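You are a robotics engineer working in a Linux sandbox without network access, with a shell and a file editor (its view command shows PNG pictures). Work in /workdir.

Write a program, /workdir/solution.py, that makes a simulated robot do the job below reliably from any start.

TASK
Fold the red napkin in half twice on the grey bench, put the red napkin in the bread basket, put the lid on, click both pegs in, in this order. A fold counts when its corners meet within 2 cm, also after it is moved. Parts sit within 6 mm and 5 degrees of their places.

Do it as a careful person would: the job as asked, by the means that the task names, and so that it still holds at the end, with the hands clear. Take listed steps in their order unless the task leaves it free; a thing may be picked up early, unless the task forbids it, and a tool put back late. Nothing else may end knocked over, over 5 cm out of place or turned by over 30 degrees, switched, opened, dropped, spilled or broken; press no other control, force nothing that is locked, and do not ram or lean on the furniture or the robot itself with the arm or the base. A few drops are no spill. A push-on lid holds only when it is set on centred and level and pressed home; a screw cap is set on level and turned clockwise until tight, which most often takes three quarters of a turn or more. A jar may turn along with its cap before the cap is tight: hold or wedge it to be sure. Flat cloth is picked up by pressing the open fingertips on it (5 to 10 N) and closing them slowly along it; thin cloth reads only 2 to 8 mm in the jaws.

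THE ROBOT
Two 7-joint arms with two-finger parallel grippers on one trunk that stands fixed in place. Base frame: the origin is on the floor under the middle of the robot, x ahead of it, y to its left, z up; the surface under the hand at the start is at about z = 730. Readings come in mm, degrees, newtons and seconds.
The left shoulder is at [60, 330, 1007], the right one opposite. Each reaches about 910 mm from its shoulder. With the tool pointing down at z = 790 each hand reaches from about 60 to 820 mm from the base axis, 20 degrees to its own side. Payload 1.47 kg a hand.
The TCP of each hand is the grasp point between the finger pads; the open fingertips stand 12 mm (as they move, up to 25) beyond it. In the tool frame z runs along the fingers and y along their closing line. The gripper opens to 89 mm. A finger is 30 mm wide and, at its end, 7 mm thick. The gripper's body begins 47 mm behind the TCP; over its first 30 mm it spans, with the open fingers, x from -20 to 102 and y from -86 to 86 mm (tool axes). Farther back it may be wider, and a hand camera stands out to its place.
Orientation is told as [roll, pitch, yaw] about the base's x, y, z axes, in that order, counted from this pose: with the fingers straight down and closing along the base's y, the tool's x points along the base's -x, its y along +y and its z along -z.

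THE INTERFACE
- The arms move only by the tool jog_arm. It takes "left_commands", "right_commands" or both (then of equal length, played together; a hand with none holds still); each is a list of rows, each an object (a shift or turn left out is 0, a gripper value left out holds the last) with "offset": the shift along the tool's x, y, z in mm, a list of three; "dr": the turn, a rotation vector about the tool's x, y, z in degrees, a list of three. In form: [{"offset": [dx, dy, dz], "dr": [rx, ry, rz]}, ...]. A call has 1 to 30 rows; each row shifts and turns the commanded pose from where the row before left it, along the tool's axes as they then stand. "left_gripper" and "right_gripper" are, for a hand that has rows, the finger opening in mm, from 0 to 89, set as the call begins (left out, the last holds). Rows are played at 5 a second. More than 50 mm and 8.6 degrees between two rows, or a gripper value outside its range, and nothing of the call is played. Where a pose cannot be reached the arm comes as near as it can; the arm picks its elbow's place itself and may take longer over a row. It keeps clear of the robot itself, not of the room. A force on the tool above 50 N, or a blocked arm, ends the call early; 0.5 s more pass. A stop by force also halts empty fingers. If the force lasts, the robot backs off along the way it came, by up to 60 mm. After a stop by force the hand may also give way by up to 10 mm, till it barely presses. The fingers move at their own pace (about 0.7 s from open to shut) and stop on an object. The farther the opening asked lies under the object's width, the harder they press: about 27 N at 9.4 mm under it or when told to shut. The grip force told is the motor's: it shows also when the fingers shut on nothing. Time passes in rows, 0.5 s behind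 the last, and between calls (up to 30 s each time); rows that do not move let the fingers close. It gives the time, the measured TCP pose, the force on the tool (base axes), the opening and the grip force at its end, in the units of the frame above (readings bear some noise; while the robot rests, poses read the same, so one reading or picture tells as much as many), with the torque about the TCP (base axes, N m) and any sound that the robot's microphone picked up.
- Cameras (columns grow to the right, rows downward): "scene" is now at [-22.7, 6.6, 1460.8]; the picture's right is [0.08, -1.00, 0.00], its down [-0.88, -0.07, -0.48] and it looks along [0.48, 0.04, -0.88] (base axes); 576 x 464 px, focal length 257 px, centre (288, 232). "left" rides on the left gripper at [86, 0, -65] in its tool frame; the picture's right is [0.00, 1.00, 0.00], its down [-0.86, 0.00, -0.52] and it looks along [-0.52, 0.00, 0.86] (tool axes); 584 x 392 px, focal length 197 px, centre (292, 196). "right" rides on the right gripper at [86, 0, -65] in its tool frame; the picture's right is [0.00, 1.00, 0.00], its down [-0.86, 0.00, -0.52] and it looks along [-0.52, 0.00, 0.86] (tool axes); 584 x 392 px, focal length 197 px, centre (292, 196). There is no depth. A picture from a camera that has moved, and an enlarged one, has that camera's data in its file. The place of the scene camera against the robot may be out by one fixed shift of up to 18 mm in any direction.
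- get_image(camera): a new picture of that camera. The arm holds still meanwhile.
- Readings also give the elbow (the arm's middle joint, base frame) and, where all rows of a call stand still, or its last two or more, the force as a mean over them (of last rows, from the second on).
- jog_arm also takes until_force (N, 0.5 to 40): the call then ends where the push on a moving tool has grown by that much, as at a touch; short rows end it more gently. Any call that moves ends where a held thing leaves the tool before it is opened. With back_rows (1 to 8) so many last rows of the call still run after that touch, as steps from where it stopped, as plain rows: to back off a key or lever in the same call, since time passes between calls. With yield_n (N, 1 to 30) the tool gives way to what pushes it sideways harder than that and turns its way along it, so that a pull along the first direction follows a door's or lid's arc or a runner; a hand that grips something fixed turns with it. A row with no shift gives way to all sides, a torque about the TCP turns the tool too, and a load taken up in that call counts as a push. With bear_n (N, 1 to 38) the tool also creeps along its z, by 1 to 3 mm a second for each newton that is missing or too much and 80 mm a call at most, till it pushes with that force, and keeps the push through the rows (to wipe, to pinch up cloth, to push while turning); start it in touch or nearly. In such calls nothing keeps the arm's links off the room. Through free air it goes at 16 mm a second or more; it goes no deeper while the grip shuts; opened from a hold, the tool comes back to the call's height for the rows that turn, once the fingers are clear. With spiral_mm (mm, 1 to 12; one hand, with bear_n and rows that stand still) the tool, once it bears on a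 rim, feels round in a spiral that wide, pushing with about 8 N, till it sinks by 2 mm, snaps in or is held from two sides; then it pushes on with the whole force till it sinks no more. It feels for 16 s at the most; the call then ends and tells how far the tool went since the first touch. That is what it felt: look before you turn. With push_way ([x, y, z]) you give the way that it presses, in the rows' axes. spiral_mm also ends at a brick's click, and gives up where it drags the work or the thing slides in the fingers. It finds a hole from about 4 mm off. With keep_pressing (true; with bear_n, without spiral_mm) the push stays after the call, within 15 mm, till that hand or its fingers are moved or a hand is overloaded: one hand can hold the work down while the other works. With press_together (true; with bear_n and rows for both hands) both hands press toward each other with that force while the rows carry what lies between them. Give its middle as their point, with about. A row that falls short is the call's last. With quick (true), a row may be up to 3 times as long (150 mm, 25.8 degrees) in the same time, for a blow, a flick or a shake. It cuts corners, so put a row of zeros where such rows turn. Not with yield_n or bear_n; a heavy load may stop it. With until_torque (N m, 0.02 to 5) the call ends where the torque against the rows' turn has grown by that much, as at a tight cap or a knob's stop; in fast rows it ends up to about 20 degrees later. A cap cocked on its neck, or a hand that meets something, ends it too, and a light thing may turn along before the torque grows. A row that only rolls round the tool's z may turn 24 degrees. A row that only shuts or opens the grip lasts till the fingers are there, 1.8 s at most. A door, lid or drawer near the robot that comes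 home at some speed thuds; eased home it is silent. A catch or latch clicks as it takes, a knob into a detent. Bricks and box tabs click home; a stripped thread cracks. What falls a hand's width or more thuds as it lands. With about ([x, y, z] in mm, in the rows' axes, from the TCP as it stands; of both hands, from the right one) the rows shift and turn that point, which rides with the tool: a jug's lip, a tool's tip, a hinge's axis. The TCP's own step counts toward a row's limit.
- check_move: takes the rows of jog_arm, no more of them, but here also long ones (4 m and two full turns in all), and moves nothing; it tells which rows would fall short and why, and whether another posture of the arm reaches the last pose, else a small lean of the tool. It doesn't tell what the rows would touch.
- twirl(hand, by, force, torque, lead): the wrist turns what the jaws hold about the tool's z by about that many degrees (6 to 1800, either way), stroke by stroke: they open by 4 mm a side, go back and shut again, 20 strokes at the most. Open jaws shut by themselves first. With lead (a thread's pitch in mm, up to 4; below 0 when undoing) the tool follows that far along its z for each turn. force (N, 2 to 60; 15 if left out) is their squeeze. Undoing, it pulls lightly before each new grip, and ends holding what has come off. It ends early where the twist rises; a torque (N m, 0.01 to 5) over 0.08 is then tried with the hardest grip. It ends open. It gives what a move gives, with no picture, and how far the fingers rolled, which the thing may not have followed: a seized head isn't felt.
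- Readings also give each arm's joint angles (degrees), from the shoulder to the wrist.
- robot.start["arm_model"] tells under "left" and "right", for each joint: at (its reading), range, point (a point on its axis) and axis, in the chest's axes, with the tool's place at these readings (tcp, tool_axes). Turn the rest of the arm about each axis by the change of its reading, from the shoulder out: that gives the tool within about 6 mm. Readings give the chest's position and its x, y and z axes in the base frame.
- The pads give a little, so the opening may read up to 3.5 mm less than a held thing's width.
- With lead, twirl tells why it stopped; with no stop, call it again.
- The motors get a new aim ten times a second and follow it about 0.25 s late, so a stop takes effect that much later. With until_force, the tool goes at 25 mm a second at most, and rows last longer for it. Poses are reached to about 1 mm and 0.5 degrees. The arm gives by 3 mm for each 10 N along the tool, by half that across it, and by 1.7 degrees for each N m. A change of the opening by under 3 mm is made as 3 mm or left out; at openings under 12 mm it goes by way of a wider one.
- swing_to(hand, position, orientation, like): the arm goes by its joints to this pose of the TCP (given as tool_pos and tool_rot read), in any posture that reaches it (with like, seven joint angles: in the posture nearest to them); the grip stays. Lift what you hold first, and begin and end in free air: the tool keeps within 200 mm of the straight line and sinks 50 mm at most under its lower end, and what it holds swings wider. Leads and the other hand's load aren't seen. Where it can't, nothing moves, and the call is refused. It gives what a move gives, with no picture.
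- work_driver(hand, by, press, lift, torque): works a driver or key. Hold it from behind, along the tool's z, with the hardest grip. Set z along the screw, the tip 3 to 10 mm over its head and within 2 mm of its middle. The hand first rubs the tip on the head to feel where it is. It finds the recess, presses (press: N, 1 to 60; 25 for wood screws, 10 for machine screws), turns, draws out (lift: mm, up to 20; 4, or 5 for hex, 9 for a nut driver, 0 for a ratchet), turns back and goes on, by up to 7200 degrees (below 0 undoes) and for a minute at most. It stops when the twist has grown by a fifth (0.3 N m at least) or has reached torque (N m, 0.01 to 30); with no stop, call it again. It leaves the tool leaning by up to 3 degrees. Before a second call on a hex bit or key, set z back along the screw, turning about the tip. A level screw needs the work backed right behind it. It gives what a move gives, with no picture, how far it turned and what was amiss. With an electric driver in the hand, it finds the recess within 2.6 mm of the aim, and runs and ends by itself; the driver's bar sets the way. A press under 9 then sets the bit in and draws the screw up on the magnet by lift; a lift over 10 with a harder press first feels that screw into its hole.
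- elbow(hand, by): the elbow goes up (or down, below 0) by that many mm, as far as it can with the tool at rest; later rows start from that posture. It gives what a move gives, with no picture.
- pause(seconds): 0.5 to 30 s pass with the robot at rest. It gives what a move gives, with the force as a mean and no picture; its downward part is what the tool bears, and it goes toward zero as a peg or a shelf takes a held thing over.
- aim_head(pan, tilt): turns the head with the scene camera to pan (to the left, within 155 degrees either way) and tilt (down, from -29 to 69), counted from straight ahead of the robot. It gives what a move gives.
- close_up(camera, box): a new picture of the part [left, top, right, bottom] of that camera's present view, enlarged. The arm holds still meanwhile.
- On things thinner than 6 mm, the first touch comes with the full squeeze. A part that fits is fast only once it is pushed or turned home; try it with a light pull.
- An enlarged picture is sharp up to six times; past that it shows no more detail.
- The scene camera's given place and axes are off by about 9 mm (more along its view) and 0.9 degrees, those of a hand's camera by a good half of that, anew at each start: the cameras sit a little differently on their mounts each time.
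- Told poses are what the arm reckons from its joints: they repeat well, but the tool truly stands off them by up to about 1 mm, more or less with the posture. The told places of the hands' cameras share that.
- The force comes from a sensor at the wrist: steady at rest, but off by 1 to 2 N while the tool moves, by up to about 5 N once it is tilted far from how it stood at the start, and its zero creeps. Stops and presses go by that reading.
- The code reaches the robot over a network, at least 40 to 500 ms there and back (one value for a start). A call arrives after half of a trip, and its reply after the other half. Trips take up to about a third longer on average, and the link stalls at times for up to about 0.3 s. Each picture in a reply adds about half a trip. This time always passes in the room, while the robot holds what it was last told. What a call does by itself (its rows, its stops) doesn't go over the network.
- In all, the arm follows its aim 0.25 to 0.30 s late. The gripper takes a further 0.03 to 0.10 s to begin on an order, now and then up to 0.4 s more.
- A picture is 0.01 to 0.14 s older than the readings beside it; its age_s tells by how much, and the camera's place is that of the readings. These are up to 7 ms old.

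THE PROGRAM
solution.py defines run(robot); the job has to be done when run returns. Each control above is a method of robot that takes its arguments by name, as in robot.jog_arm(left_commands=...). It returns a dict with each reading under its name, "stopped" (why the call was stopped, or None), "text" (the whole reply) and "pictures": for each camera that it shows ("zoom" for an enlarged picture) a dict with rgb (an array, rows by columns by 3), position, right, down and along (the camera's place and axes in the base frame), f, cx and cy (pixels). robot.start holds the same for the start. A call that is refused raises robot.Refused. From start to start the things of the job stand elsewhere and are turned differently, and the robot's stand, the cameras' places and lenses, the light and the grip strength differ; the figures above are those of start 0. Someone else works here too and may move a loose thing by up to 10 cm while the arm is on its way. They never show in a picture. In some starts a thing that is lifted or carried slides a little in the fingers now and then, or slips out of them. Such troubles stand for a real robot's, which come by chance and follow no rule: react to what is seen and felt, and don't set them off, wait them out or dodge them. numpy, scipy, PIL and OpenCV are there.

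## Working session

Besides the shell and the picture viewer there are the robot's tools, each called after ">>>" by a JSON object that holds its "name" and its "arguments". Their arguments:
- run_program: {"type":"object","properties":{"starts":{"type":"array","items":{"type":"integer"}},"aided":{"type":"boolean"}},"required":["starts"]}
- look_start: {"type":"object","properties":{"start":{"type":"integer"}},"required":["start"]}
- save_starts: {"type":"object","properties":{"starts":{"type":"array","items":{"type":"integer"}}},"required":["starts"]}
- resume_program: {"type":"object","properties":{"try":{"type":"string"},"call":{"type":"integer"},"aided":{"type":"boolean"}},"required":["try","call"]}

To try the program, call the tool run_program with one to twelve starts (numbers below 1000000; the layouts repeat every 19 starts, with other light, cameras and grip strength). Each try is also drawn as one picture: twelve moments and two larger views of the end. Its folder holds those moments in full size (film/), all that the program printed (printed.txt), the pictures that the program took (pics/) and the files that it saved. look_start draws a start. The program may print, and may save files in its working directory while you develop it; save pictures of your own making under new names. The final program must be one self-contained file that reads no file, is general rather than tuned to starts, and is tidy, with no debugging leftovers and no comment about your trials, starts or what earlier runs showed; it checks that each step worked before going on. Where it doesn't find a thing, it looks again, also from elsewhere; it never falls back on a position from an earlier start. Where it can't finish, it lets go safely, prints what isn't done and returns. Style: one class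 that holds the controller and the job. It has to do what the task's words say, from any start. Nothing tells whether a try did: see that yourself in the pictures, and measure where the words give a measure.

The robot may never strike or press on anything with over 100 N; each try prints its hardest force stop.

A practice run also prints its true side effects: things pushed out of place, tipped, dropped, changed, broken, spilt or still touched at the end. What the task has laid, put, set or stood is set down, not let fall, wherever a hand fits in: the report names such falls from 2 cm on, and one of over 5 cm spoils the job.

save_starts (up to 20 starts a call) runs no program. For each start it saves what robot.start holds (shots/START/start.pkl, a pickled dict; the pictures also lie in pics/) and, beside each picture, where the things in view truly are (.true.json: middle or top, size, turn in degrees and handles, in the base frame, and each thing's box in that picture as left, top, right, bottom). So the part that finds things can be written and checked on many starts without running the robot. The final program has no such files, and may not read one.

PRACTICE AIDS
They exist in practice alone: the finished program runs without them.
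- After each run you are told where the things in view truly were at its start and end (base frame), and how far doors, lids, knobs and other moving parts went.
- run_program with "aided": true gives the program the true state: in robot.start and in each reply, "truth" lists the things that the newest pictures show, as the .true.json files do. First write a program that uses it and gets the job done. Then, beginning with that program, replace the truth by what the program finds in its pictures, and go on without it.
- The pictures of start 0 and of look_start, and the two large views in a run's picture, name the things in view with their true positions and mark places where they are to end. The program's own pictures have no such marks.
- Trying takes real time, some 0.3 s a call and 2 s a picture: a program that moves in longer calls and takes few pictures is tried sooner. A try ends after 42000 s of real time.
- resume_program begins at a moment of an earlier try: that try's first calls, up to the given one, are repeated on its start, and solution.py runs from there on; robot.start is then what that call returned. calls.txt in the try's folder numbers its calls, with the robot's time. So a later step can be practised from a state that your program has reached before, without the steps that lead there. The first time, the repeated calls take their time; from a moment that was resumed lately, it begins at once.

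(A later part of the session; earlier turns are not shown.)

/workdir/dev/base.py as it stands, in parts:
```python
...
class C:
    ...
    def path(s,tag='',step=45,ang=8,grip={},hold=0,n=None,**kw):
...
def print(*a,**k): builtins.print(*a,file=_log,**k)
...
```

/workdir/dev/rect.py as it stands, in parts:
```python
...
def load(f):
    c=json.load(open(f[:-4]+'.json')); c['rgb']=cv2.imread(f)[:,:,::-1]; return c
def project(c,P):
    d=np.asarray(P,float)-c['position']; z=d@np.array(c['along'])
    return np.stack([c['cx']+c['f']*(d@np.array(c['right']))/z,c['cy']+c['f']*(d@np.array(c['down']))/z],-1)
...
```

```bash
cd /workdir; ls; ls runs | tail -20; cat dev/base.py; cat dev/s1.py
```

```text
dev
lay.py
mont.py
pics
runs
shots
sl.sh
solution.py
start0
view
018_start171
019_start171
020_start171
021_start171
022_start171
023_start171
024_start171
025_start171
026_start20
026_start21
026_start22
026_start23
026_start24
026_start25
026_start26
026_start27
026_start28
026_start29
026_start30
026_start31
import numpy as np, time, cv2
from scipy.spatial.transform import Rotation as Rot
R0=np.diag([-1.,1,-1]); UP=np.array([0,0,1.])
TIP=25.
def rotm(rpy): return Rot.from_euler('xyz',rpy,degrees=True).as_matrix()@R0
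def rpy_of(R): return Rot.from_matrix(R@R0).as_euler('xyz',degrees=True)
def turn(axis,deg): 
    a=np.array(axis,float); return Rot.from_rotvec(a/np.linalg.norm(a)*np.radians(deg)).as_matrix()
def V(*a): return np.array(a,float)
def unit(v): v=np.array(v,float); return v/np.linalg.norm(v)
class Stop(Exception): pass
class C:
    """poses are given for the closed finger tip"""
    def __init__(s,robot): s.r=robot; s.st=dict(robot.start); s.t0=time.time()
    def sync(s):
        if 'left_tool_pos' not in s.st: s.st.update(s.r.pause(seconds=0.5))
    def pose(s,h):
        R=rotm(s.st[h+'_tool_rot']); return np.array(s.st[h+'_tool_pos'],float)+R[:,2]*TIP,R
    def log(s,tag,hs,t):
        print(f"[{s.st['time_s']:.1f} real {time.time()-t:.1f}] {tag}",s.st['stopped'] or '')
        for h in hs:
            print('    ',h,s.pose(h)[0].round(1),s.st[h+'_tool_rot'],'F',s.st[h+'_ft_force'],'open',s.st[h+'_opening'],s.st[h+'_finger_force'],'J',np.round(s.st[h+'_joint angles']).astype(int).tolist())
        for l in s.st['text'].split('\n'):
            if not l.startswith(('time_s','left_','right_','chest','head','left joints allow','right joints allow')): print('     >',l) if l!=s.st['stopped'] else None
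        if s.st['stopped'] and ('blocked' in s.st['stopped'] or 'limit' in s.st['stopped']): raise Stop(s.st['stopped'])
    def path(s,tag='',step=45,ang=8,grip={},hold=0,n=None,**kw):
        ways={h:kw.pop(h) for h in('left','right') if h in kw}
        ways={h:(w if isinstance(w,list) else [w]) for h,w in ways.items()}
        cur={h:s.pose(h) for h in ways}; rows={h:[] for h in ways}
        for k in range(len(next(iter(ways.values())))):
            tg={}
            for h in ways:
                p,R=ways[h][k]
                tg[h]=(cur[h][0] if p is None else np.array(p,float),cur[h][1] if R is None else R)
            m=n or max(int(max(np.linalg.norm(tg[h][0]-cur[h][0])/step,np.degrees(Rot.from_matrix(cur[h][1].T@tg[h][1]).magnitude())/ang))+1 for h in ways)
            for h in ways:
                p0,Ra=cur[h]; p,R=tg[h]; rv=Rot.from_matrix(Ra.T@R).as_rotvec()/m; Rc=Ra
                for i in range(m):
                    Rn=Rc@Rot.from_rotvec(rv).as_matrix()
                    rows[h].append(dict(offset=(Rc.T@((p-p0)/m-TIP*(Rn[:,2]-Rc[:,2]))).tolist(),dr=np.degrees(rv).tolist())); Rc=Rn
            cur=tg
        for h in ways: rows[h]+=[dict(offset=[0,0,0])]*hold
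        N=len(next(iter(rows.values())));t=time.time()
        for a in range(0,N,30):
            s.st.update(s.r.jog_arm(**{h+'_commands':rows[h][a:a+30] for h in ways},**{h+'_gripper':g for h,g in grip.items()},**kw))
            if s.st['stopped']: break
        s.log(tag,ways,t)
    def still(s,tag,hs,n=3,grip={},**kw):
        t=time.time()
        s.st.update(s.r.jog_arm(**{h+'_commands':[dict(offset=[0,0,0])]*n for h in hs},**{h+'_gripper':g for h,g in grip.items()},**kw)); s.log(tag,hs,t)
    def swing(s,h,p,R,like=None):
        t=time.time();p=np.array(p,float)-R[:,2]*TIP
        kw={} if like is None else dict(like=[float(x) for x in like])
        s.st.update(s.r.swing_to(hand=h,position=p.tolist(),orientation=rpy_of(R).tolist(),**kw)); s.log('swing',[h],t)
    def zoom(s,p,half):
        if not hasattr(s,'cam'): s.cam=s.r.get_image(camera='scene')['pictures']['scene']
        c=s.cam; d=np.array(p,float)-c['position']; z=d@c['along']
        u=c['cx']+c['f']*(d@c['right'])/z; v=c['cy']+c['f']*(d@c['down'])/z; r=c['f']*half/z
        o=s.r.close_up(camera='scene',box=[int(max(0,u-r*1.24)),int(max(0,v-r)),int(min(575,u+r*1.24)),int(min(463,v+r))])
        s.truth=o.get('truth')
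        nk=s.nap()
        if nk: print('   NAP',nk.get('own_corners'),nk.get('lies_open'),nk.get('top_z'))
        return o['pictures']['zoom']
    def nap(s):
        for t in s.truth or []:
            if t['name']=='red napkin': return t
LR=['left','right']
import os,builtins
_log=open('log.txt','a',buffering=1)
def print(*a,**k): builtins.print(*a,file=_log,**k)
def variant(): return int(os.getcwd().split('start')[-1].split('_')[0])//19
def home(c):
    c.swing('left',[380,300,1000],rotm([0,0,180]),like=[5,-10,0,120,0,70,0])
    c.swing('right',[380,-300,1000],rotm([0,0,180]),like=[5,-10,0,120,0,70,0])
def yaw_of(e): return np.degrees(np.arctan2(e[1],e[0]))
def flat(v): return V(v[0],v[1],0)
def corners(c,at=(470,20,730),half=200):
    c.zoom(at,half); return [V(p[0],p[1],730) for p in c.nap()['own_corners']]
def pinch(c,tg,op,slow=True):
    c.path('above',**{h:[(p+UP*70,R),(p+UP*5,R)] for h,(p,R) in tg.items()},grip={h:op for h in tg})
    if slow: c.still('close',list(tg),3,grip={h:0 for h in tg},bear_n=7)
    else:
        c.path('press',**{h:(p-UP*1.0,R) for h,(p,R) in tg.items()})
        c.still('close',list(tg),1,grip={h:0 for h in tg})

def run(robot):
    try: main(robot)
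    except Exception as e:
        import traceback; print(traceback.format_exc()); builtins.print('ERR',str(e)[:80])
def need(c,hs):
    for h in hs:
        if c.st[h+'_opening']<0.7: raise Stop('empty '+h)
def runno(): return int(os.getcwd().split('/')[-1].split('_')[0])
def pinch(c,tg,op,f=8,lift=25):
    hs=list(tg)
    c.path('above',**{h:[(p+UP*70,R),(p+UP*(4-max(0,op-40)**2/200),R)] for h,(p,R) in tg.items()},grip={h:op for h in tg})
    c.still('touch',hs,3,bear_n=f); print('      torque',[c.st[h+'_torque'] for h in hs])
    c.still('close',hs,1,grip={h:0 for h in tg},bear_n=f)
    if min(c.st[h+'_finger_force'] for h in hs)<15: c.still('more',hs,3)
    c.path('up',**{h:(p+UP*lift,R) for h,(p,R) in tg.items()},step=12)
    need(c,hs)
def tipdrop(op): return 55*(1-np.sqrt(1-((op/2-8.5)/55)**2))
def pinch(c,tg,op,f=8,lift=25,steps=None,pre=80):
    hs=list(tg)
    c.path('above',**{h:[(p+UP*pre,R),(p+UP*(4-tipdrop(op)),R)] for h,(p,R) in tg.items()},grip={h:op for h in tg})
    c.still('touch',hs,2,bear_n=f)
    for g in (steps or []): c.still('close',hs,1,grip={h:g for h in tg},bear_n=f)
    c.still('close',hs,1,grip={h:0 for h in tg},bear_n=f)
    if lift: c.path('up',**{h:(p+UP*lift,R) for h,(p,R) in tg.items()},step=12)
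    return [c.st[h+'_opening'] for h in hs]
def hand_R(h,e):
    return rotm([0,0,yaw_of(e)])
def P3(c): return np.array(c.nap()['own_corners'])
def report(c,tag,at=(470,0,730),half=200):
    P=corners(c,at,half); Q=P3(c); d=lambda a,b:int(np.linalg.norm(Q[a]-Q[b]))
    print('RES',tag,'sides',d(0,1),d(1,2),d(2,3),d(3,0),'diag',d(0,2),d(1,3),'z',(Q[:,2]-730).astype(int).tolist(),'open',c.nap()['lies_open'],'top',c.nap()['top_z']-730)
    return P
def stretch(c,pl,pr,dl,dr,f=4,Rl=None,Rr=None):
    Rl=rotm([0,0,270]) if Rl is None else Rl; Rr=rotm([0,0,90]) if Rr is None else Rr
    c.path('over',left=[(pl+UP*45,Rl),(pl+UP*5,Rl)],right=[(pr+UP*45,Rr),(pr+UP*5,Rr)],grip=dict(left=0,right=0))
    c.still('touch',LR,3,bear_n=f)
    c.path('pull',left=(c.pose('left')[0]+dl,None),right=(c.pose('right')[0]+dr,None),step=10,bear_n=f)
    c.path('up',**{h:(c.pose(h)[0]+UP*45,None) for h in LR})
def away(c,x=450):
    c.path('away',left=(V(x,290,900),rotm([0,0,270])),right=(V(x,-290,900),rotm([0,0,90])))
def cs(c,tag,at=(470,0,730),half=215):
    c.zoom(at,half); Q=P3(c); d=lambda a,b:int(np.linalg.norm(Q[a]-Q[b]))
    print('RES',tag,(Q-[0,0,730]).astype(int).tolist(),'sides',d(0,1),d(1,2),d(2,3),d(3,0),'diag',d(0,2),d(1,3),'open',c.nap()['lies_open'],'top',c.nap()['top_z']-730); Q[:,2]=730; return Q
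def unpinch(c,hs,ops=(20,45,65,85),f=5,d=None):
    for k,g in enumerate(ops):
        prev=c.st[hs[0]+'_opening']; dz=tipdrop(max(g,17))-tipdrop(max(prev,17))
        sh=V(0,0,0) if d is None else d*(g-prev)/2
        if k==0: c.path('un',**{h:(c.pose(h)[0]+sh,None) for h in hs},n=1,grip={h:g for h in hs})
        else:
            c.still('bear',hs,2,bear_n=f)
            c.path('un',**{h:(c.pose(h)[0]+sh-UP*(dz+1.5),None) for h in hs},n=1,grip={h:g for h in hs})
        print('RES un',g,[(c.pose(h)[0].round(1),c.st[h+'_ft_force']) for h in hs])
import pickle
def main(robot):
    c=C(robot); T=robot.start['truth']; out=[]
    def snap(tag,h,box=None):
        o=robot.get_image(camera=h) if box is None else robot.close_up(camera=h,box=box)
        p=dict(o['pictures'][h if box is None else 'zoom']); p['rgb']=cv2.imencode('.png',np.asarray(p['rgb'])[:,:,::-1])[1]
        out.append(dict(tag=tag,hand=h,pic=p,pos=c.st[h+'_tool_pos'],rot=c.st[h+'_tool_rot'],opening=c.st[h+'_opening'],truth=o.get('truth')))
        pickle.dump(out,open('data.pkl','wb'))
    def around(tag,h,p,half):
        R=rotm(c.st[h+'_tool_rot']); d=R.T@(np.array(p,float)-c.st[h+'_tool_pos'])-V(86,0,-65)
        z=d@V(-.516,0,.857); u=292+197*d[1]/z; v=196+197*(d@V(-.857,0,-.516))/z; r=max(33,197*half/z)
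        snap(tag,h,[int(max(0,u-r*1.49)),int(max(0,v-r)),int(min(583,u+r*1.49)),int(min(391,v+r))])
    FB=[180,190,404,340]
    for h in LR: snap('fing',h,FB)
    Rl=rotm([0,0,270]); Rr=rotm([0,0,90])
    c.swing('left',[380,330,1080],rotm([0,0,200]),like=[5,-10,0,120,0,70,0])
    c.swing('right',[380,-330,1080],rotm([0,0,160]),like=[5,-10,0,120,0,70,0])
    c.path('v1',left=(V(440,480,1130),Rl),right=(V(440,-450,1130),Rr))
    for h in LR:
        snap('wide',h); snap('wideL',h,[60,0,330,230]); snap('wideR',h,[254,0,524,230]); snap('fing',h,FB)
    c.path('v2',left=(V(480,130,1130),Rl))
    snap('mid','left'); snap('midZ','left',[130,0,454,217]); snap('fing','left',FB)
    get=lambda n:[t for t in T if t['name']==n and 'centre' in t]
    lid=V(*get('woven basket lid')[0]['centre']); bas=V(*get('bread basket')[0]['centre'])
    c.path('v3',left=(V(lid[0],lid[1]-10,1000),Rl),right=(V(min(bas[0],680),bas[1]+10,1020),Rr))
    around('lid','left',lid,190); around('basket','right',bas,190); snap('fing','right',FB)
    for t in get('red lid peg'):
        p=V(*t['centre']); q=p.copy(); q[2]=860; d=q-V(60,330,860); q-=unit(d)*max(0,np.linalg.norm(d)-660)
        c.path('v4',left=(q+V(0,-20,0),Rl)); around('peg','left',p,50)
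    c.path('v5',left=(V(420,300,1000),Rl),right=(V(420,-300,1000),Rr))
    o=robot.get_image(camera='scene'); pickle.dump(dict(T=T,T2=o['truth']),open('truth.pkl','wb'))
```

```bash
cd /workdir; cat dev/rect.py; cat lay.py; cat mont.py; ls runs/026_start22; cat runs/026_start22/log.txt | cut -c1-300 | tail -30
```

```text
import json,numpy as np,cv2
def load(f):
    c=json.load(open(f[:-4]+'.json')); c['rgb']=cv2.imread(f)[:,:,::-1]; return c
def project(c,P):
    d=np.asarray(P,float)-c['position']; z=d@np.array(c['along'])
    return np.stack([c['cx']+c['f']*(d@np.array(c['right']))/z,c['cy']+c['f']*(d@np.array(c['down']))/z],-1)
def top(c,cx,cy,half,res=1.,z=731):
    n=int(2*half/res); a=(np.arange(n)-n/2)*res
    X,Y=np.meshgrid(cx-a,cy-a,indexing='ij'); uv=project(c,np.stack([X,Y,np.full_like(X,z)],-1)).astype(np.float32)
    return cv2.remap(c['rgb'],uv[...,0]-.5,uv[...,1]-.5,cv2.INTER_CUBIC)
import json,numpy as np,cv2
W=np.full((5*240,4*400,3),255,np.uint8)
for s in range(19):
    T=json.load(open(f'shots/{s}/pics/000_scene.true.json'))['things']
    ox,oy=(s%4)*400,(s//4)*240
    f=lambda p:(int(ox+200-p[1]/4),int(oy+262-p[0]/4))
    def rect(c,sz,yaw,col):
        a=np.radians(yaw);u=np.array([np.cos(a),np.sin(a)]);v=np.array([-u[1],u[0]])
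        P=[np.array(c[:2])+u*sz[0]/2*i+v*sz[1]/2*j for i,j in((1,1),(1,-1),(-1,-1),(-1,1))]
        cv2.polylines(W,[np.array([f(p) for p in P])],True,col,1,cv2.LINE_AA)
    line=''
    for t in T:
        n=t['name']
        if n=='grey bench': rect(t['top'],t['size'],t['yaw'],(120,120,120)); b=np.array(t['top'][:2]); cv2.circle(W,f(b+[100,230]),8,(0,150,200),1)
    line=f'{s:2d} bench {b}'
    for t in T:
        n=t['name']
        if n=='red napkin': cv2.polylines(W,[np.array([f(p) for p in t['corners']])],True,(0,0,255),1); line+=f" nap {np.array(t['centre'][:2])-b}"
        elif 'centre' in t:
            rect(t['centre'],t['size'],t['yaw'],(0,120,0) if 'lid'==n[-3:] else (255,0,0) if 'peg' in n else (0,0,0)); line+=f" {n[-3:]} {(np.array(t['centre'][:2])-b).astype(int)} {t['yaw']:.0f}"
    for y in(330,-330): cv2.circle(W,f((60,y)),3,(0,0,0),-1)
    cv2.putText(W,str(s),(ox+5,oy+15),0,.5,(0,0,0)); print(line)
cv2.imwrite('view/lay.png',W)
import sys
from PIL import Image, ImageDraw
def mont(files,out,cols=3,scale=1.0):
    ims=[Image.open(f).convert('RGB') for f in files]
    ims=[i.resize((int(i.width*scale),int(i.height*scale)),Image.LANCZOS) for i in ims]
    w=max(i.width for i in ims);h=max(i.height for i in ims)
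    rows=(len(ims)+cols-1)//cols
    W=Image.new('RGB',(w*min(cols,len(ims)),h*rows))
    d=ImageDraw.Draw(W)
    for k,(i,f) in enumerate(zip(ims,files)):
        W.paste(i,((k%cols)*w,(k//cols)*h))
        d.text(((k%cols)*w+3,(k//cols)*h+3),'/'.join(p for p in f.split('/')[-3:] if p not in('runs','pics'))[:-4],fill=(0,255,255))
    W.save(out)
if __name__=='__main__':
    mont(sys.argv[3:],'/workdir/view/m.png',int(sys.argv[1]),float(sys.argv[2]))
calls.txt
data.pkl
film
film.png
log.txt
pics
printed.txt
solution.py
[4.5 real 6.7] swing 
     left [ 380.3  329.8 1079.8] [0.3, 0.1, -160.1] F [0.1, -0.1, 0.2] open 88.9 0.0 J [1, -30, -1, 122, 0, 88, 20]
[8.4 real 5.5] swing 
     right [ 380.  -330.1 1080.1] [0.2, 0.0, 160.0] F [-0.2, 0.0, -0.1] open 88.9 0.1 J [-10, -30, 7, 122, 4, 88, 16]
[10.8 real 3.9] v1 
     left [ 439.2  481.3 1130.5] [-0.3, 0.0, -89.7] F [-0.2, 0.1, 0.7] open 88.9 0.0 J [-17, -11, -4, 98, -1, 94, 69]
     right [ 440.1 -450.1 1129.9] [-0.1, -0.3, 89.7] F [-0.4, -0.1, -0.2] open 88.9 0.0 J [-27, -13, 8, 100, 2, 93, 71]
[14.7 real 3.3] v2 
     left [ 478.8  128.5 1129.4] [0.1, 0.3, -90.3] F [-0.4, -0.2, 0.2] open 88.9 0.0 J [2, 0, 24, 86, 0, 94, 116]
[17.9 real 3.6] v3 
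     left [ 378.   326.7 1000.1] [0.0, -0.1, -89.8] F [0.1, 0.0, 0.3] open 88.9 0.1 J [-7, -32, 6, 136, 3, 75, 88]
     right [ 457.9 -434.2 1020. ] [0.1, 0.2, 90.4] F [0.0, 0.0, 0.0] open 88.9 0.0 J [-25, -13, 9, 118, 2, 75, 73]
[20.9 real 3.4] v4 stopped in row 9 (left hand): the force on the tool passed its limit at 50 N (the readings are from after the stop); the commanded pose is now the measured one
     left [663.3 164.9 877. ] [0.2, -0.2, -89.6] F [-0.3, -0.3, 1.4] open 88.9 0.0 J [4, 34, 15, 82, -9, 65, 111]
     > stops so far: 1, the hardest at 50 N
Traceback (most recent call last):
  File "solution.py", line 87, in run
    try: main(robot)
         ~~~~^^^^^^^
  File "solution.py", line 166, in main
    c.path('v4',left=(q+V(0,-20,0),Rl)); around('peg','left',p,50)
    ~~~~~~^^^^^^^^^^^^^^^^^^^^^^^^^^^^^
  File "solution.py", line 47, in path
    s.log(tag,ways,t)
    ~~~~~^^^^^^^^^^^^
  File "solution.py", line 25, in log
    if s.st['stopped'] and ('blocked' in s.st['stopped'] or 'limit' in s.st['stopped']): raise Stop(s.st['stopped'])
                                                                                         ^^^^^^^^^^^^^^^^^^^^^^^^^^^
<run_path>.Stop: stopped in row 9 (left hand): the force on the tool passed its limit at 50 N (the readings are from after the stop); the commanded pose is now the measured one
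```

View /workdir/runs/026_start22/film.png

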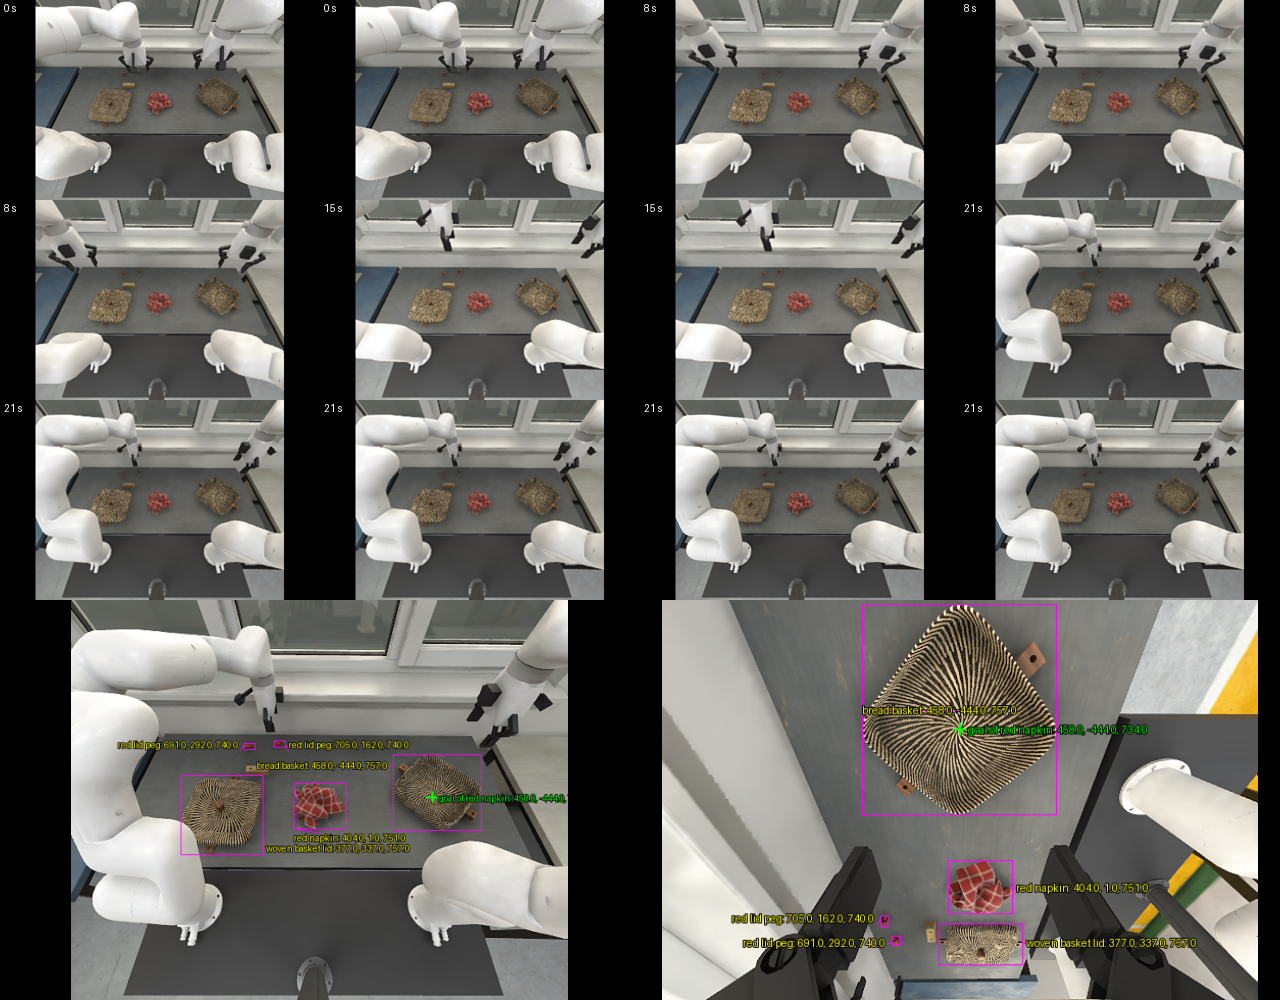

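```bash
cd /workdir; for s in 25 26; do tail -16 runs/026_start$s/log.txt | head -6| cut -c1-220; done; python3 lay.py; python3 -c "
import json
T=json.load(open('shots/3/pics/000_scene.true.json'))
print(json.dumps(T)[:3500])"
```

```text
     > stops so far: 1, the hardest at 50 N
Traceback (most recent call last):
  File "solution.py", line 87, in run
    try: main(robot)
         ~~~~^^^^^^^
  File "solution.py", line 166, in main
     > stops so far: 1, the hardest at 50 N
Traceback (most recent call last):
  File "solution.py", line 87, in run
    try: main(robot)
         ~~~~^^^^^^^
  File "solution.py", line 166, in main
 0 bench [475.  40.] nap [-49.  -2.] ket [ -25 -385] -55 lid [-92 371] -104 peg [-81 147] 7 peg [-240  131] -21
10 bench [525.  40.] nap [-25. -41.] ket [  59 -412] -115 lid [-103  361] -99 peg [-152  169] 10 peg [140 107] 152
11 bench [525.  40.] nap [ 44. -31.] ket [ 106 -401] 3 lid [-14 284] -88 peg [207 288] 2 peg [295 184] 75
12 bench [525.  40.] nap [-38. -15.] ket [  24 -333] -135 lid [ 25 440] -76 peg [-211   45] -36 peg [-232  211] 140
13 bench [475.  40.] nap [-49.  -2.] ket [ -68 -303] -86 lid [-80 465] 59 peg [-80 115] -43 peg [107  59] -16
14 bench [475. -60.] nap [-49.  -2.] ket [-111 -354] 17 lid [-126  312] -103 peg [ 68 -82] 35 peg [139 383] 94
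15 bench [575. -10.] nap [ 19. -40.] ket [  48 -359] 26 lid [-83 352] 106 peg [91 91] -154 peg [197 129] 12
16 bench [575. -10.] nap [-49.  -2.] ket [ -75 -332] 170 lid [-103  376] -93 peg [200 211] -22 peg [128 -67] -146
17 bench [475.  40.] nap [-99. -46.] ket [-113 -448] -171 lid [-109  407] 164 peg [117 102] 101 peg [-202  166] 124
18 bench [575. -10.] nap [-39. -25.] ket [ -69 -433] -178 lid [-128  381] -179 peg [ 15 172] 31 peg [205  17] -125
{"time_s": 0.0, "things": [{"name": "red napkin", "centre": [404.0, 1.0, 751.0], "corners": [[307.0, 20.0, 749.0], [386.0, -107.0, 731.0], [491.0, -6.0, 731.0], [472.0, 85.0, 732.0]], "top_z": 800.0, "own_corners": [[472.0, 85.0, 732.0], [430.0, -34.0, 730.0], [445.0, -37.0, 731.0], [356.0, 54.0, 731.0]], "lies_open": 0.2, "box": [264, 207, 328, 264]}, {"name": "grey bench", "top": [475.0, -10.0, 730.0], "size": [1380.0, 580.0], "yaw": -90.0}, {"name": "bread basket", "top": [458.0, -444.0, 734.0], "size": [220.0, 220.0], "yaw": 134.0}, {"name": "bread basket", "centre": [458.0, -444.0, 757.0], "size": [244.0, 314.0, 54.0], "yaw": 134.0, "tilt": 0, "foot_top_z": [730.0, 784.0], "box": [386, 173, 496, 266]}, {"name": "woven basket lid", "centre": [377.0, 337.0, 757.0], "size": [257.0, 318.0, 54.0], "yaw": -94.0, "tilt": 0, "foot_top_z": [730.0, 784.0], "box": [121, 198, 225, 295]}, {"name": "red lid peg", "centre": [705.0, 162.0, 740.0], "size": [21.0, 21.0, 46.0], "yaw": 73.0, "tilt": 90, "foot_top_z": [730.0, 751.0], "box": [239, 156, 252, 163]}, {"name": "red lid peg", "centre": [691.0, 292.0, 740.0], "size": [21.0, 21.0, 46.0], "yaw": 101.0, "tilt": 90, "foot_top_z": [730.0, 751.0], "box": [201, 159, 215, 166]}]}
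```

```bash
cd /workdir; cat > dev/dat.py <<'E'
import pickle,cv2,numpy as np
def loadrun(d):
    L=pickle.load(open(d+'/data.pkl','rb'))
    for e in L:
        e['pic']['rgb']=cv2.imdecode(e['pic']['rgb'],1)[:,:,::-1].copy()
        for k in('position','right','down','along'): e['pic'][k]=np.array(e['pic'][k],float)
    return L
def sheet(ims,cols,out='view/m.png',scale=1):
    ims=[cv2.resize(i,None,fx=scale,fy=scale,interpolation=cv2.INTER_AREA if scale<1 else cv2.INTER_CUBIC) for i in ims]
    h=max(i.shape[0] for i in ims);w=max(i.shape[1] for i in ims);r=(len(ims)+cols-1)//cols
    W=np.zeros((h*r,w*cols,3),np.uint8)
    for k,i in enumerate(ims):
        if i.ndim==2: i=np.dstack([i]*3)
        W[k//cols*h:k//cols*h+i.shape[0],k%cols*w:k%cols*w+i.shape[1]]=i
    cv2.imwrite(out,W[:,:,::-1])
E
python3 -c "
import sys; sys.path.insert(0,'dev')
from dat import *
ims=[]
for s in (20,22,24,25,27,30):
    L=loadrun(f'runs/026_start{s}')
    ims+=[e['pic']['rgb'] for e in L if e['tag']=='mid']
    print(s,[(e['tag'],e['pic']['rgb'].shape) for e in L][:6])
sheet(ims,3)
"; grep -h -A1 "v4" runs/026_start25/log.txt runs/026_start26/log.txt runs/026_start30/log.txt| cut -c1-150
```

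```text
20 [('fing', (392, 584, 3)), ('fing', (392, 584, 3)), ('wide', (392, 584, 3)), ('wideL', (392, 584, 3)), ('wideR', (392, 584, 3)), ('fing', (392, 584, 3))]
22 [('fing', (392, 584, 3)), ('fing', (392, 584, 3)), ('wide', (392, 584, 3)), ('wideL', (392, 584, 3)), ('wideR', (392, 584, 3)), ('fing', (392, 584, 3))]
24 [('fing', (392, 584, 3)), ('fing', (392, 584, 3)), ('wide', (392, 584, 3)), ('wideL', (392, 584, 3)), ('wideR', (392, 584, 3)), ('fing', (392, 584, 3))]
25 [('fing', (392, 584, 3)), ('fing', (392, 584, 3)), ('wide', (392, 584, 3)), ('wideL', (392, 584, 3)), ('wideR', (392, 584, 3)), ('fing', (392, 584, 3))]
27 [('fing', (392, 584, 3)), ('fing', (392, 584, 3)), ('wide', (392, 584, 3)), ('wideL', (392, 584, 3)), ('wideR', (392, 584, 3)), ('fing', (392, 584, 3))]
30 [('fing', (392, 584, 3)), ('fing', (392, 584, 3)), ('wide', (392, 584, 3)), ('wideL', (392, 584, 3)), ('wideR', (392, 584, 3)), ('fing', (392, 584, 3))]
[25.6 real 3.4] v4 
     left [581.  456.8 861.1] [0.0, 0.2, -90.1] F [-0.4, 0.5, -0.5] open 88.8 0.0 J [-9, 17, -5, 109, 2, 54, 75]
[28.2 real 2.6] v4 stopped in row 8 (left hand): the force on the tool passed its limit at 50 N (the readings are from after the stop); the commanded 
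     left [655.  243.1 861.1] [0.3, 0.2, -90.1] F [0.5, -0.4, 0.8] open 88.8 0.4 J [8, 29, 1, 91, -1, 60, 99]
--
    c.path('v4',left=(q+V(0,-20,0),Rl)); around('peg','left',p,50)
    ~~~~~~^^^^^^^^^^^^^^^^^^^^^^^^^^^^^
--
[21.6 real 2.7] v4 
     left [605.8 436.9 858.5] [0.0, 0.3, -89.9] F [0.3, 0.1, 0.0] open 88.9 0.0 J [-10, 21, -1, 104, 0, 55, 79]
[23.3 real 1.8] v4 stopped in row 3 (left hand): the force on the tool passed its limit at 50 N (the readings are from after the stop); the commanded 
     left [704.1 398.4 859.9] [-0.1, -0.3, -89.8] F [-0.4, 0.2, 0.1] open 88.9 0.0 J [-6, 40, 0, 74, 0, 66, 84]
--
    c.path('v4',left=(q+V(0,-20,0),Rl)); around('peg','left',p,50)
    ~~~~~~^^^^^^^^^^^^^^^^^^^^^^^^^^^^^
--
[22.0 real 3.1] v4 
     left [719.1 309.4 859.7] [-0.1, 0.1, -90.1] F [0.1, -0.1, 0.0] open 88.8 0.0 J [-3, 43, 8, 69, -6, 68, 95]
[23.5 real 1.6] v4 
     left [714.6 220.1 859.8] [-0.1, 0.2, -89.8] F [0.1, 0.8, -0.1] open 88.8 0.1 J [4, 44, 8, 67, -6, 69, 103]
```

View /workdir/view/m.png

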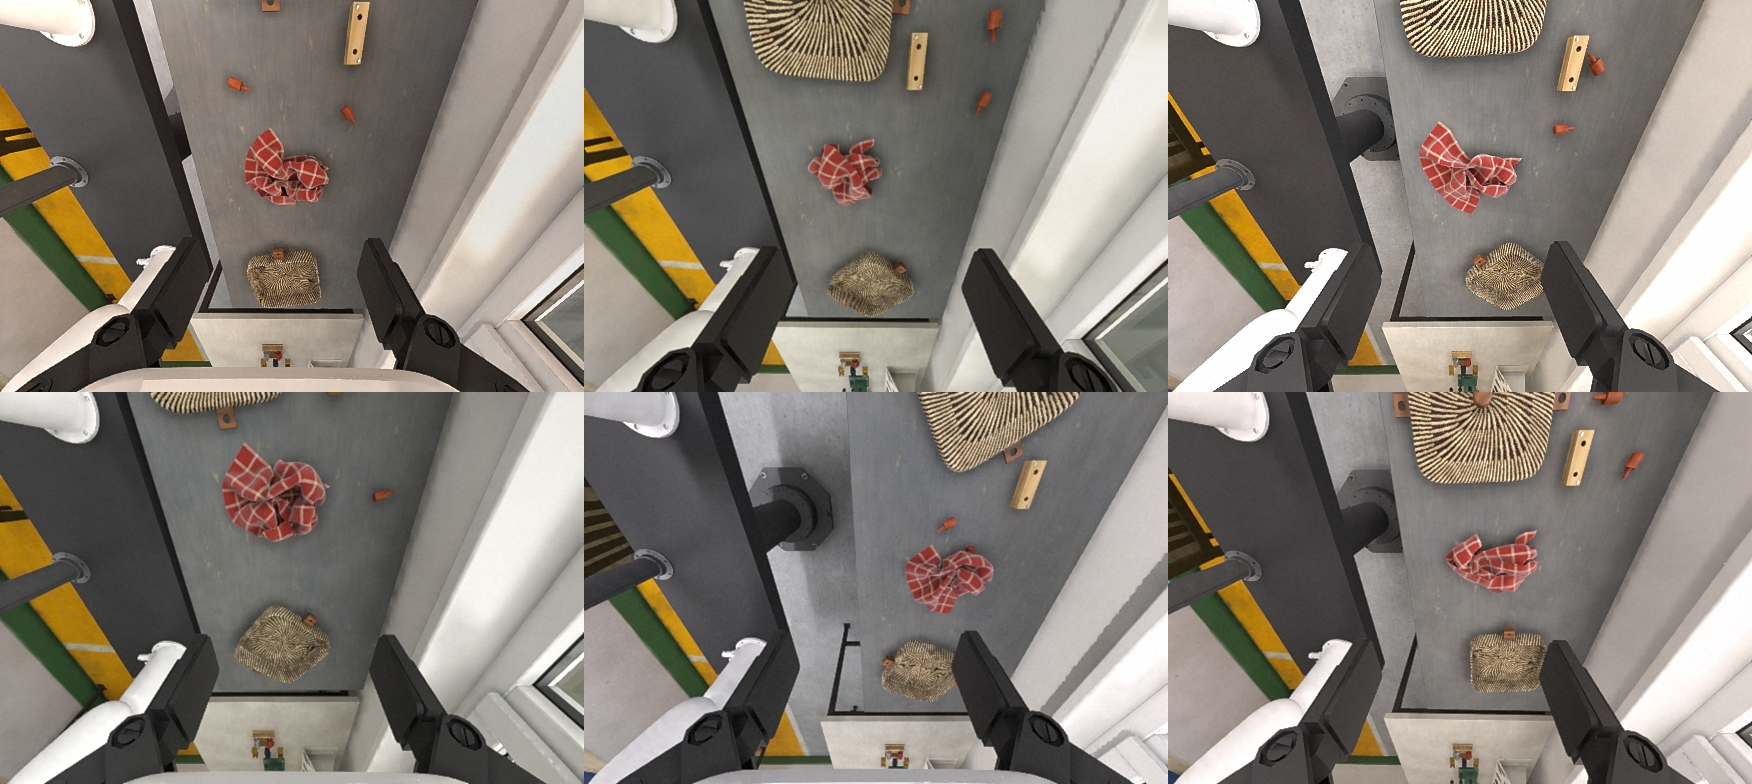

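```bash
cd /workdir; python3 -c "
import sys,json; sys.path.insert(0,'dev')
from dat import *
for s in range(20,32):
    L=loadrun(f'runs/026_start{s}')
    T=[e for e in L if e['tag']=='mid'][0]['truth']
    T0=json.load(open(f'shots/{s-19}/pics/000_scene.true.json'))['things']
    f=lambda T:[(t['name'][-5:],t.get('centre',t.get('top'))[:2],t.get('yaw')) for t in T if t['name'] in('grey bench','red lid peg','red napkin')]
    print(s,f(T)); print('  ',f(T0))
"
```

```text
20 [('apkin', [487.0, -15.0], None), ('bench', [525.0, 40.0], -90.0), ('d peg', [617.0, 142.0], 132.0), ('d peg', [373.0, 201.0], 159.0)]
   [('apkin', [487.0, -15.0], None), ('bench', [525.0, 40.0], -90.0), ('d peg', [617.0, 142.0], 132.0), ('d peg', [373.0, 201.0], 159.0)]
21 [('apkin', [526.0, -34.0], None), ('bench', [575.0, -10.0], -90.0), ('d peg', [607.0, 93.0], 148.0), ('d peg', [692.0, 43.0], -157.0)]
   [('apkin', [526.0, -34.0], None), ('d peg', [607.0, 93.0], 148.0), ('d peg', [692.0, 43.0], -157.0)]
22 [('apkin', [404.0, 1.0], None), ('bench', [475.0, -10.0], -90.0), ('d peg', [705.0, 162.0], 73.0), ('d peg', [691.0, 292.0], 101.0)]
   [('apkin', [404.0, 1.0], None), ('bench', [475.0, -10.0], -90.0), ('d peg', [705.0, 162.0], 73.0), ('d peg', [691.0, 292.0], 101.0)]
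23 [('apkin', [526.0, 38.0], None), ('bench', [575.0, 40.0], -90.0), ('d peg', [524.0, 177.0], -141.0), ('d peg', [602.0, 145.0], 126.0)]
   [('apkin', [526.0, 38.0], None), ('bench', [575.0, 40.0], -90.0), ('d peg', [524.0, 177.0], -141.0), ('d peg', [602.0, 145.0], 126.0)]
24 [('apkin', [521.0, -2.0], None), ('bench', [625.0, -10.0], -90.0), ('d peg', [751.0, 239.0], -43.0), ('d peg', [724.0, 111.0], -176.0)]
   [('apkin', [521.0, -2.0], None), ('bench', [625.0, -10.0], -90.0), ('d peg', [751.0, 239.0], -43.0), ('d peg', [724.0, 111.0], -176.0)]
25 [('apkin', [458.0, 159.0], None), ('bench', [475.0, 140.0], -90.0), ('d peg', [582.0, 475.0], 138.0), ('d peg', [682.0, 176.0], -163.0)]
   [('apkin', [458.0, 159.0], None), ('bench', [475.0, 140.0], -90.0), ('d peg', [582.0, 475.0], 138.0), ('d peg', [682.0, 176.0], -163.0)]
26 [('apkin', [433.0, 115.0], None), ('bench', [525.0, 140.0], -90.0), ('d peg', [606.0, 457.0], 66.0), ('d peg', [790.0, 425.0], -79.0)]
   [('apkin', [433.0, 115.0], None), ('bench', [525.0, 140.0], -90.0), ('d peg', [606.0, 457.0], 66.0), ('d peg', [790.0, 425.0], -79.0)]
27 [('apkin', [694.0, -37.0], None), ('bench', [725.0, -60.0], -90.0), ('d peg', [723.0, 25.0], -171.0), ('d peg', [647.0, 99.0], 36.0)]
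   [('apkin', [694.0, -37.0], None), ('bench', [725.0, -60.0], -90.0), ('d peg', [723.0, 25.0], -171.0), ('d peg', [647.0, 99.0], 36.0)]
28 [('apkin', [446.0, 128.0], None), ('bench', [475.0, 140.0], -90.0), ('d peg', [365.0, 352.0], 22.0), ('d peg', [260.0, 217.0], 82.0)]
   [('apkin', [446.0, 128.0], None), ('bench', [475.0, 140.0], -90.0), ('d peg', [365.0, 351.0], 22.0), ('d peg', [260.0, 217.0], 82.0)]
29 [('apkin', [500.0, -1.0], None), ('bench', [525.0, 40.0], -90.0), ('d peg', [373.0, 209.0], 10.0), ('d peg', [665.0, 147.0], 152.0)]
   [('apkin', [500.0, -1.0], None), ('bench', [525.0, 40.0], -90.0), ('d peg', [373.0, 209.0], 10.0), ('d peg', [665.0, 147.0], 152.0)]
30 [('apkin', [569.0, 9.0], None), ('d peg', [732.0, 328.0], 2.0), ('d peg', [820.0, 224.0], 75.0)]
   [('apkin', [569.0, 9.0], None), ('d peg', [732.0, 328.0], 2.0), ('d peg', [820.0, 224.0], 75.0)]
31 [('apkin', [487.0, 25.0], None), ('bench', [525.0, 40.0], -90.0), ('d peg', [314.0, 85.0], -36.0), ('d peg', [293.0, 251.0], 140.0)]
   [('apkin', [487.0, 25.0], None), ('bench', [525.0, 40.0], -90.0), ('d peg', [314.0, 85.0], -36.0), ('d peg', [293.0, 251.0], 140.0)]
```

```bash
cd /workdir; cat > dev/sill.py <<'E'
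import sys,json; sys.path.insert(0,'dev')
from dat import *; from rect import *
s=int(sys.argv[1])
L=loadrun(f'runs/026_start{s}')
cams=[e['pic'] for e in L if e['tag'] in('wide','mid')]+[load(f'runs/026_start{s}/pics/000_scene.png')]
import glob; print(glob.glob(f'runs/026_start{s}/pics/*.png'))
# project onto wall plane x=far edge
T=[e for e in L if e['tag']=='mid'][0]['truth']; b=[t for t in T if t['name']=='grey bench'][0]['top']; X=b[0]+290
ims=[]
for c in cams:
    Z,Y=np.meshgrid(np.arange(1200,650,-1.),np.arange(500,-500,-3.),indexing='ij')
    uv=project(c,np.stack([np.full_like(Z,X),Y,Z],-1)).astype(np.float32)
    im=cv2.remap(c['rgb'],uv[...,0]-.5,uv[...,1]-.5,cv2.INTER_CUBIC).copy()
    for z in range(700,1200,50): cv2.putText(im,str(z),(0,1200-z),0,.35,(255,0,0)); cv2.line(im,(0,1200-z),(60,1200-z),(255,0,0))
    print(c['position']); ims.append(im)
print(X); sheet(ims,4,scale=1.3)
E
python3 dev/sill.py 22
```

```text
['runs/026_start22/pics/021_zoom.png', 'runs/026_start22/pics/008_zoom.png', 'runs/026_start22/pics/000_scene.png', 'runs/026_start22/pics/023_zoom.png', 'runs/026_start22/pics/000_left.png', 'runs/026_start22/pics/022_zoom.png', 'runs/026_start22/pics/018_zoom.png', 'runs/026_start22/pics/012_zoom.png', 'runs/026_start22/pics/011_right.png', 'runs/026_start22/pics/009_zoom.png', 'runs/026_start22/pics/000_right.png', 'runs/026_start22/pics/014_zoom.png', 'runs/026_start22/pics/017_left.png', 'runs/026_start22/pics/001_zoom.png', 'runs/026_start22/pics/007_left.png', 'runs/026_start22/pics/010_zoom.png', 'runs/026_start22/pics/013_zoom.png', 'runs/026_start22/pics/002_zoom.png', 'runs/026_start22/pics/019_zoom.png']
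[ 439.4  566.4 1220.9]
[ 440.1 -537.2 1218.6]
[ 479.5  214.2 1219.8]
[-16.9, 0.1, 1465.7]
765.0
```

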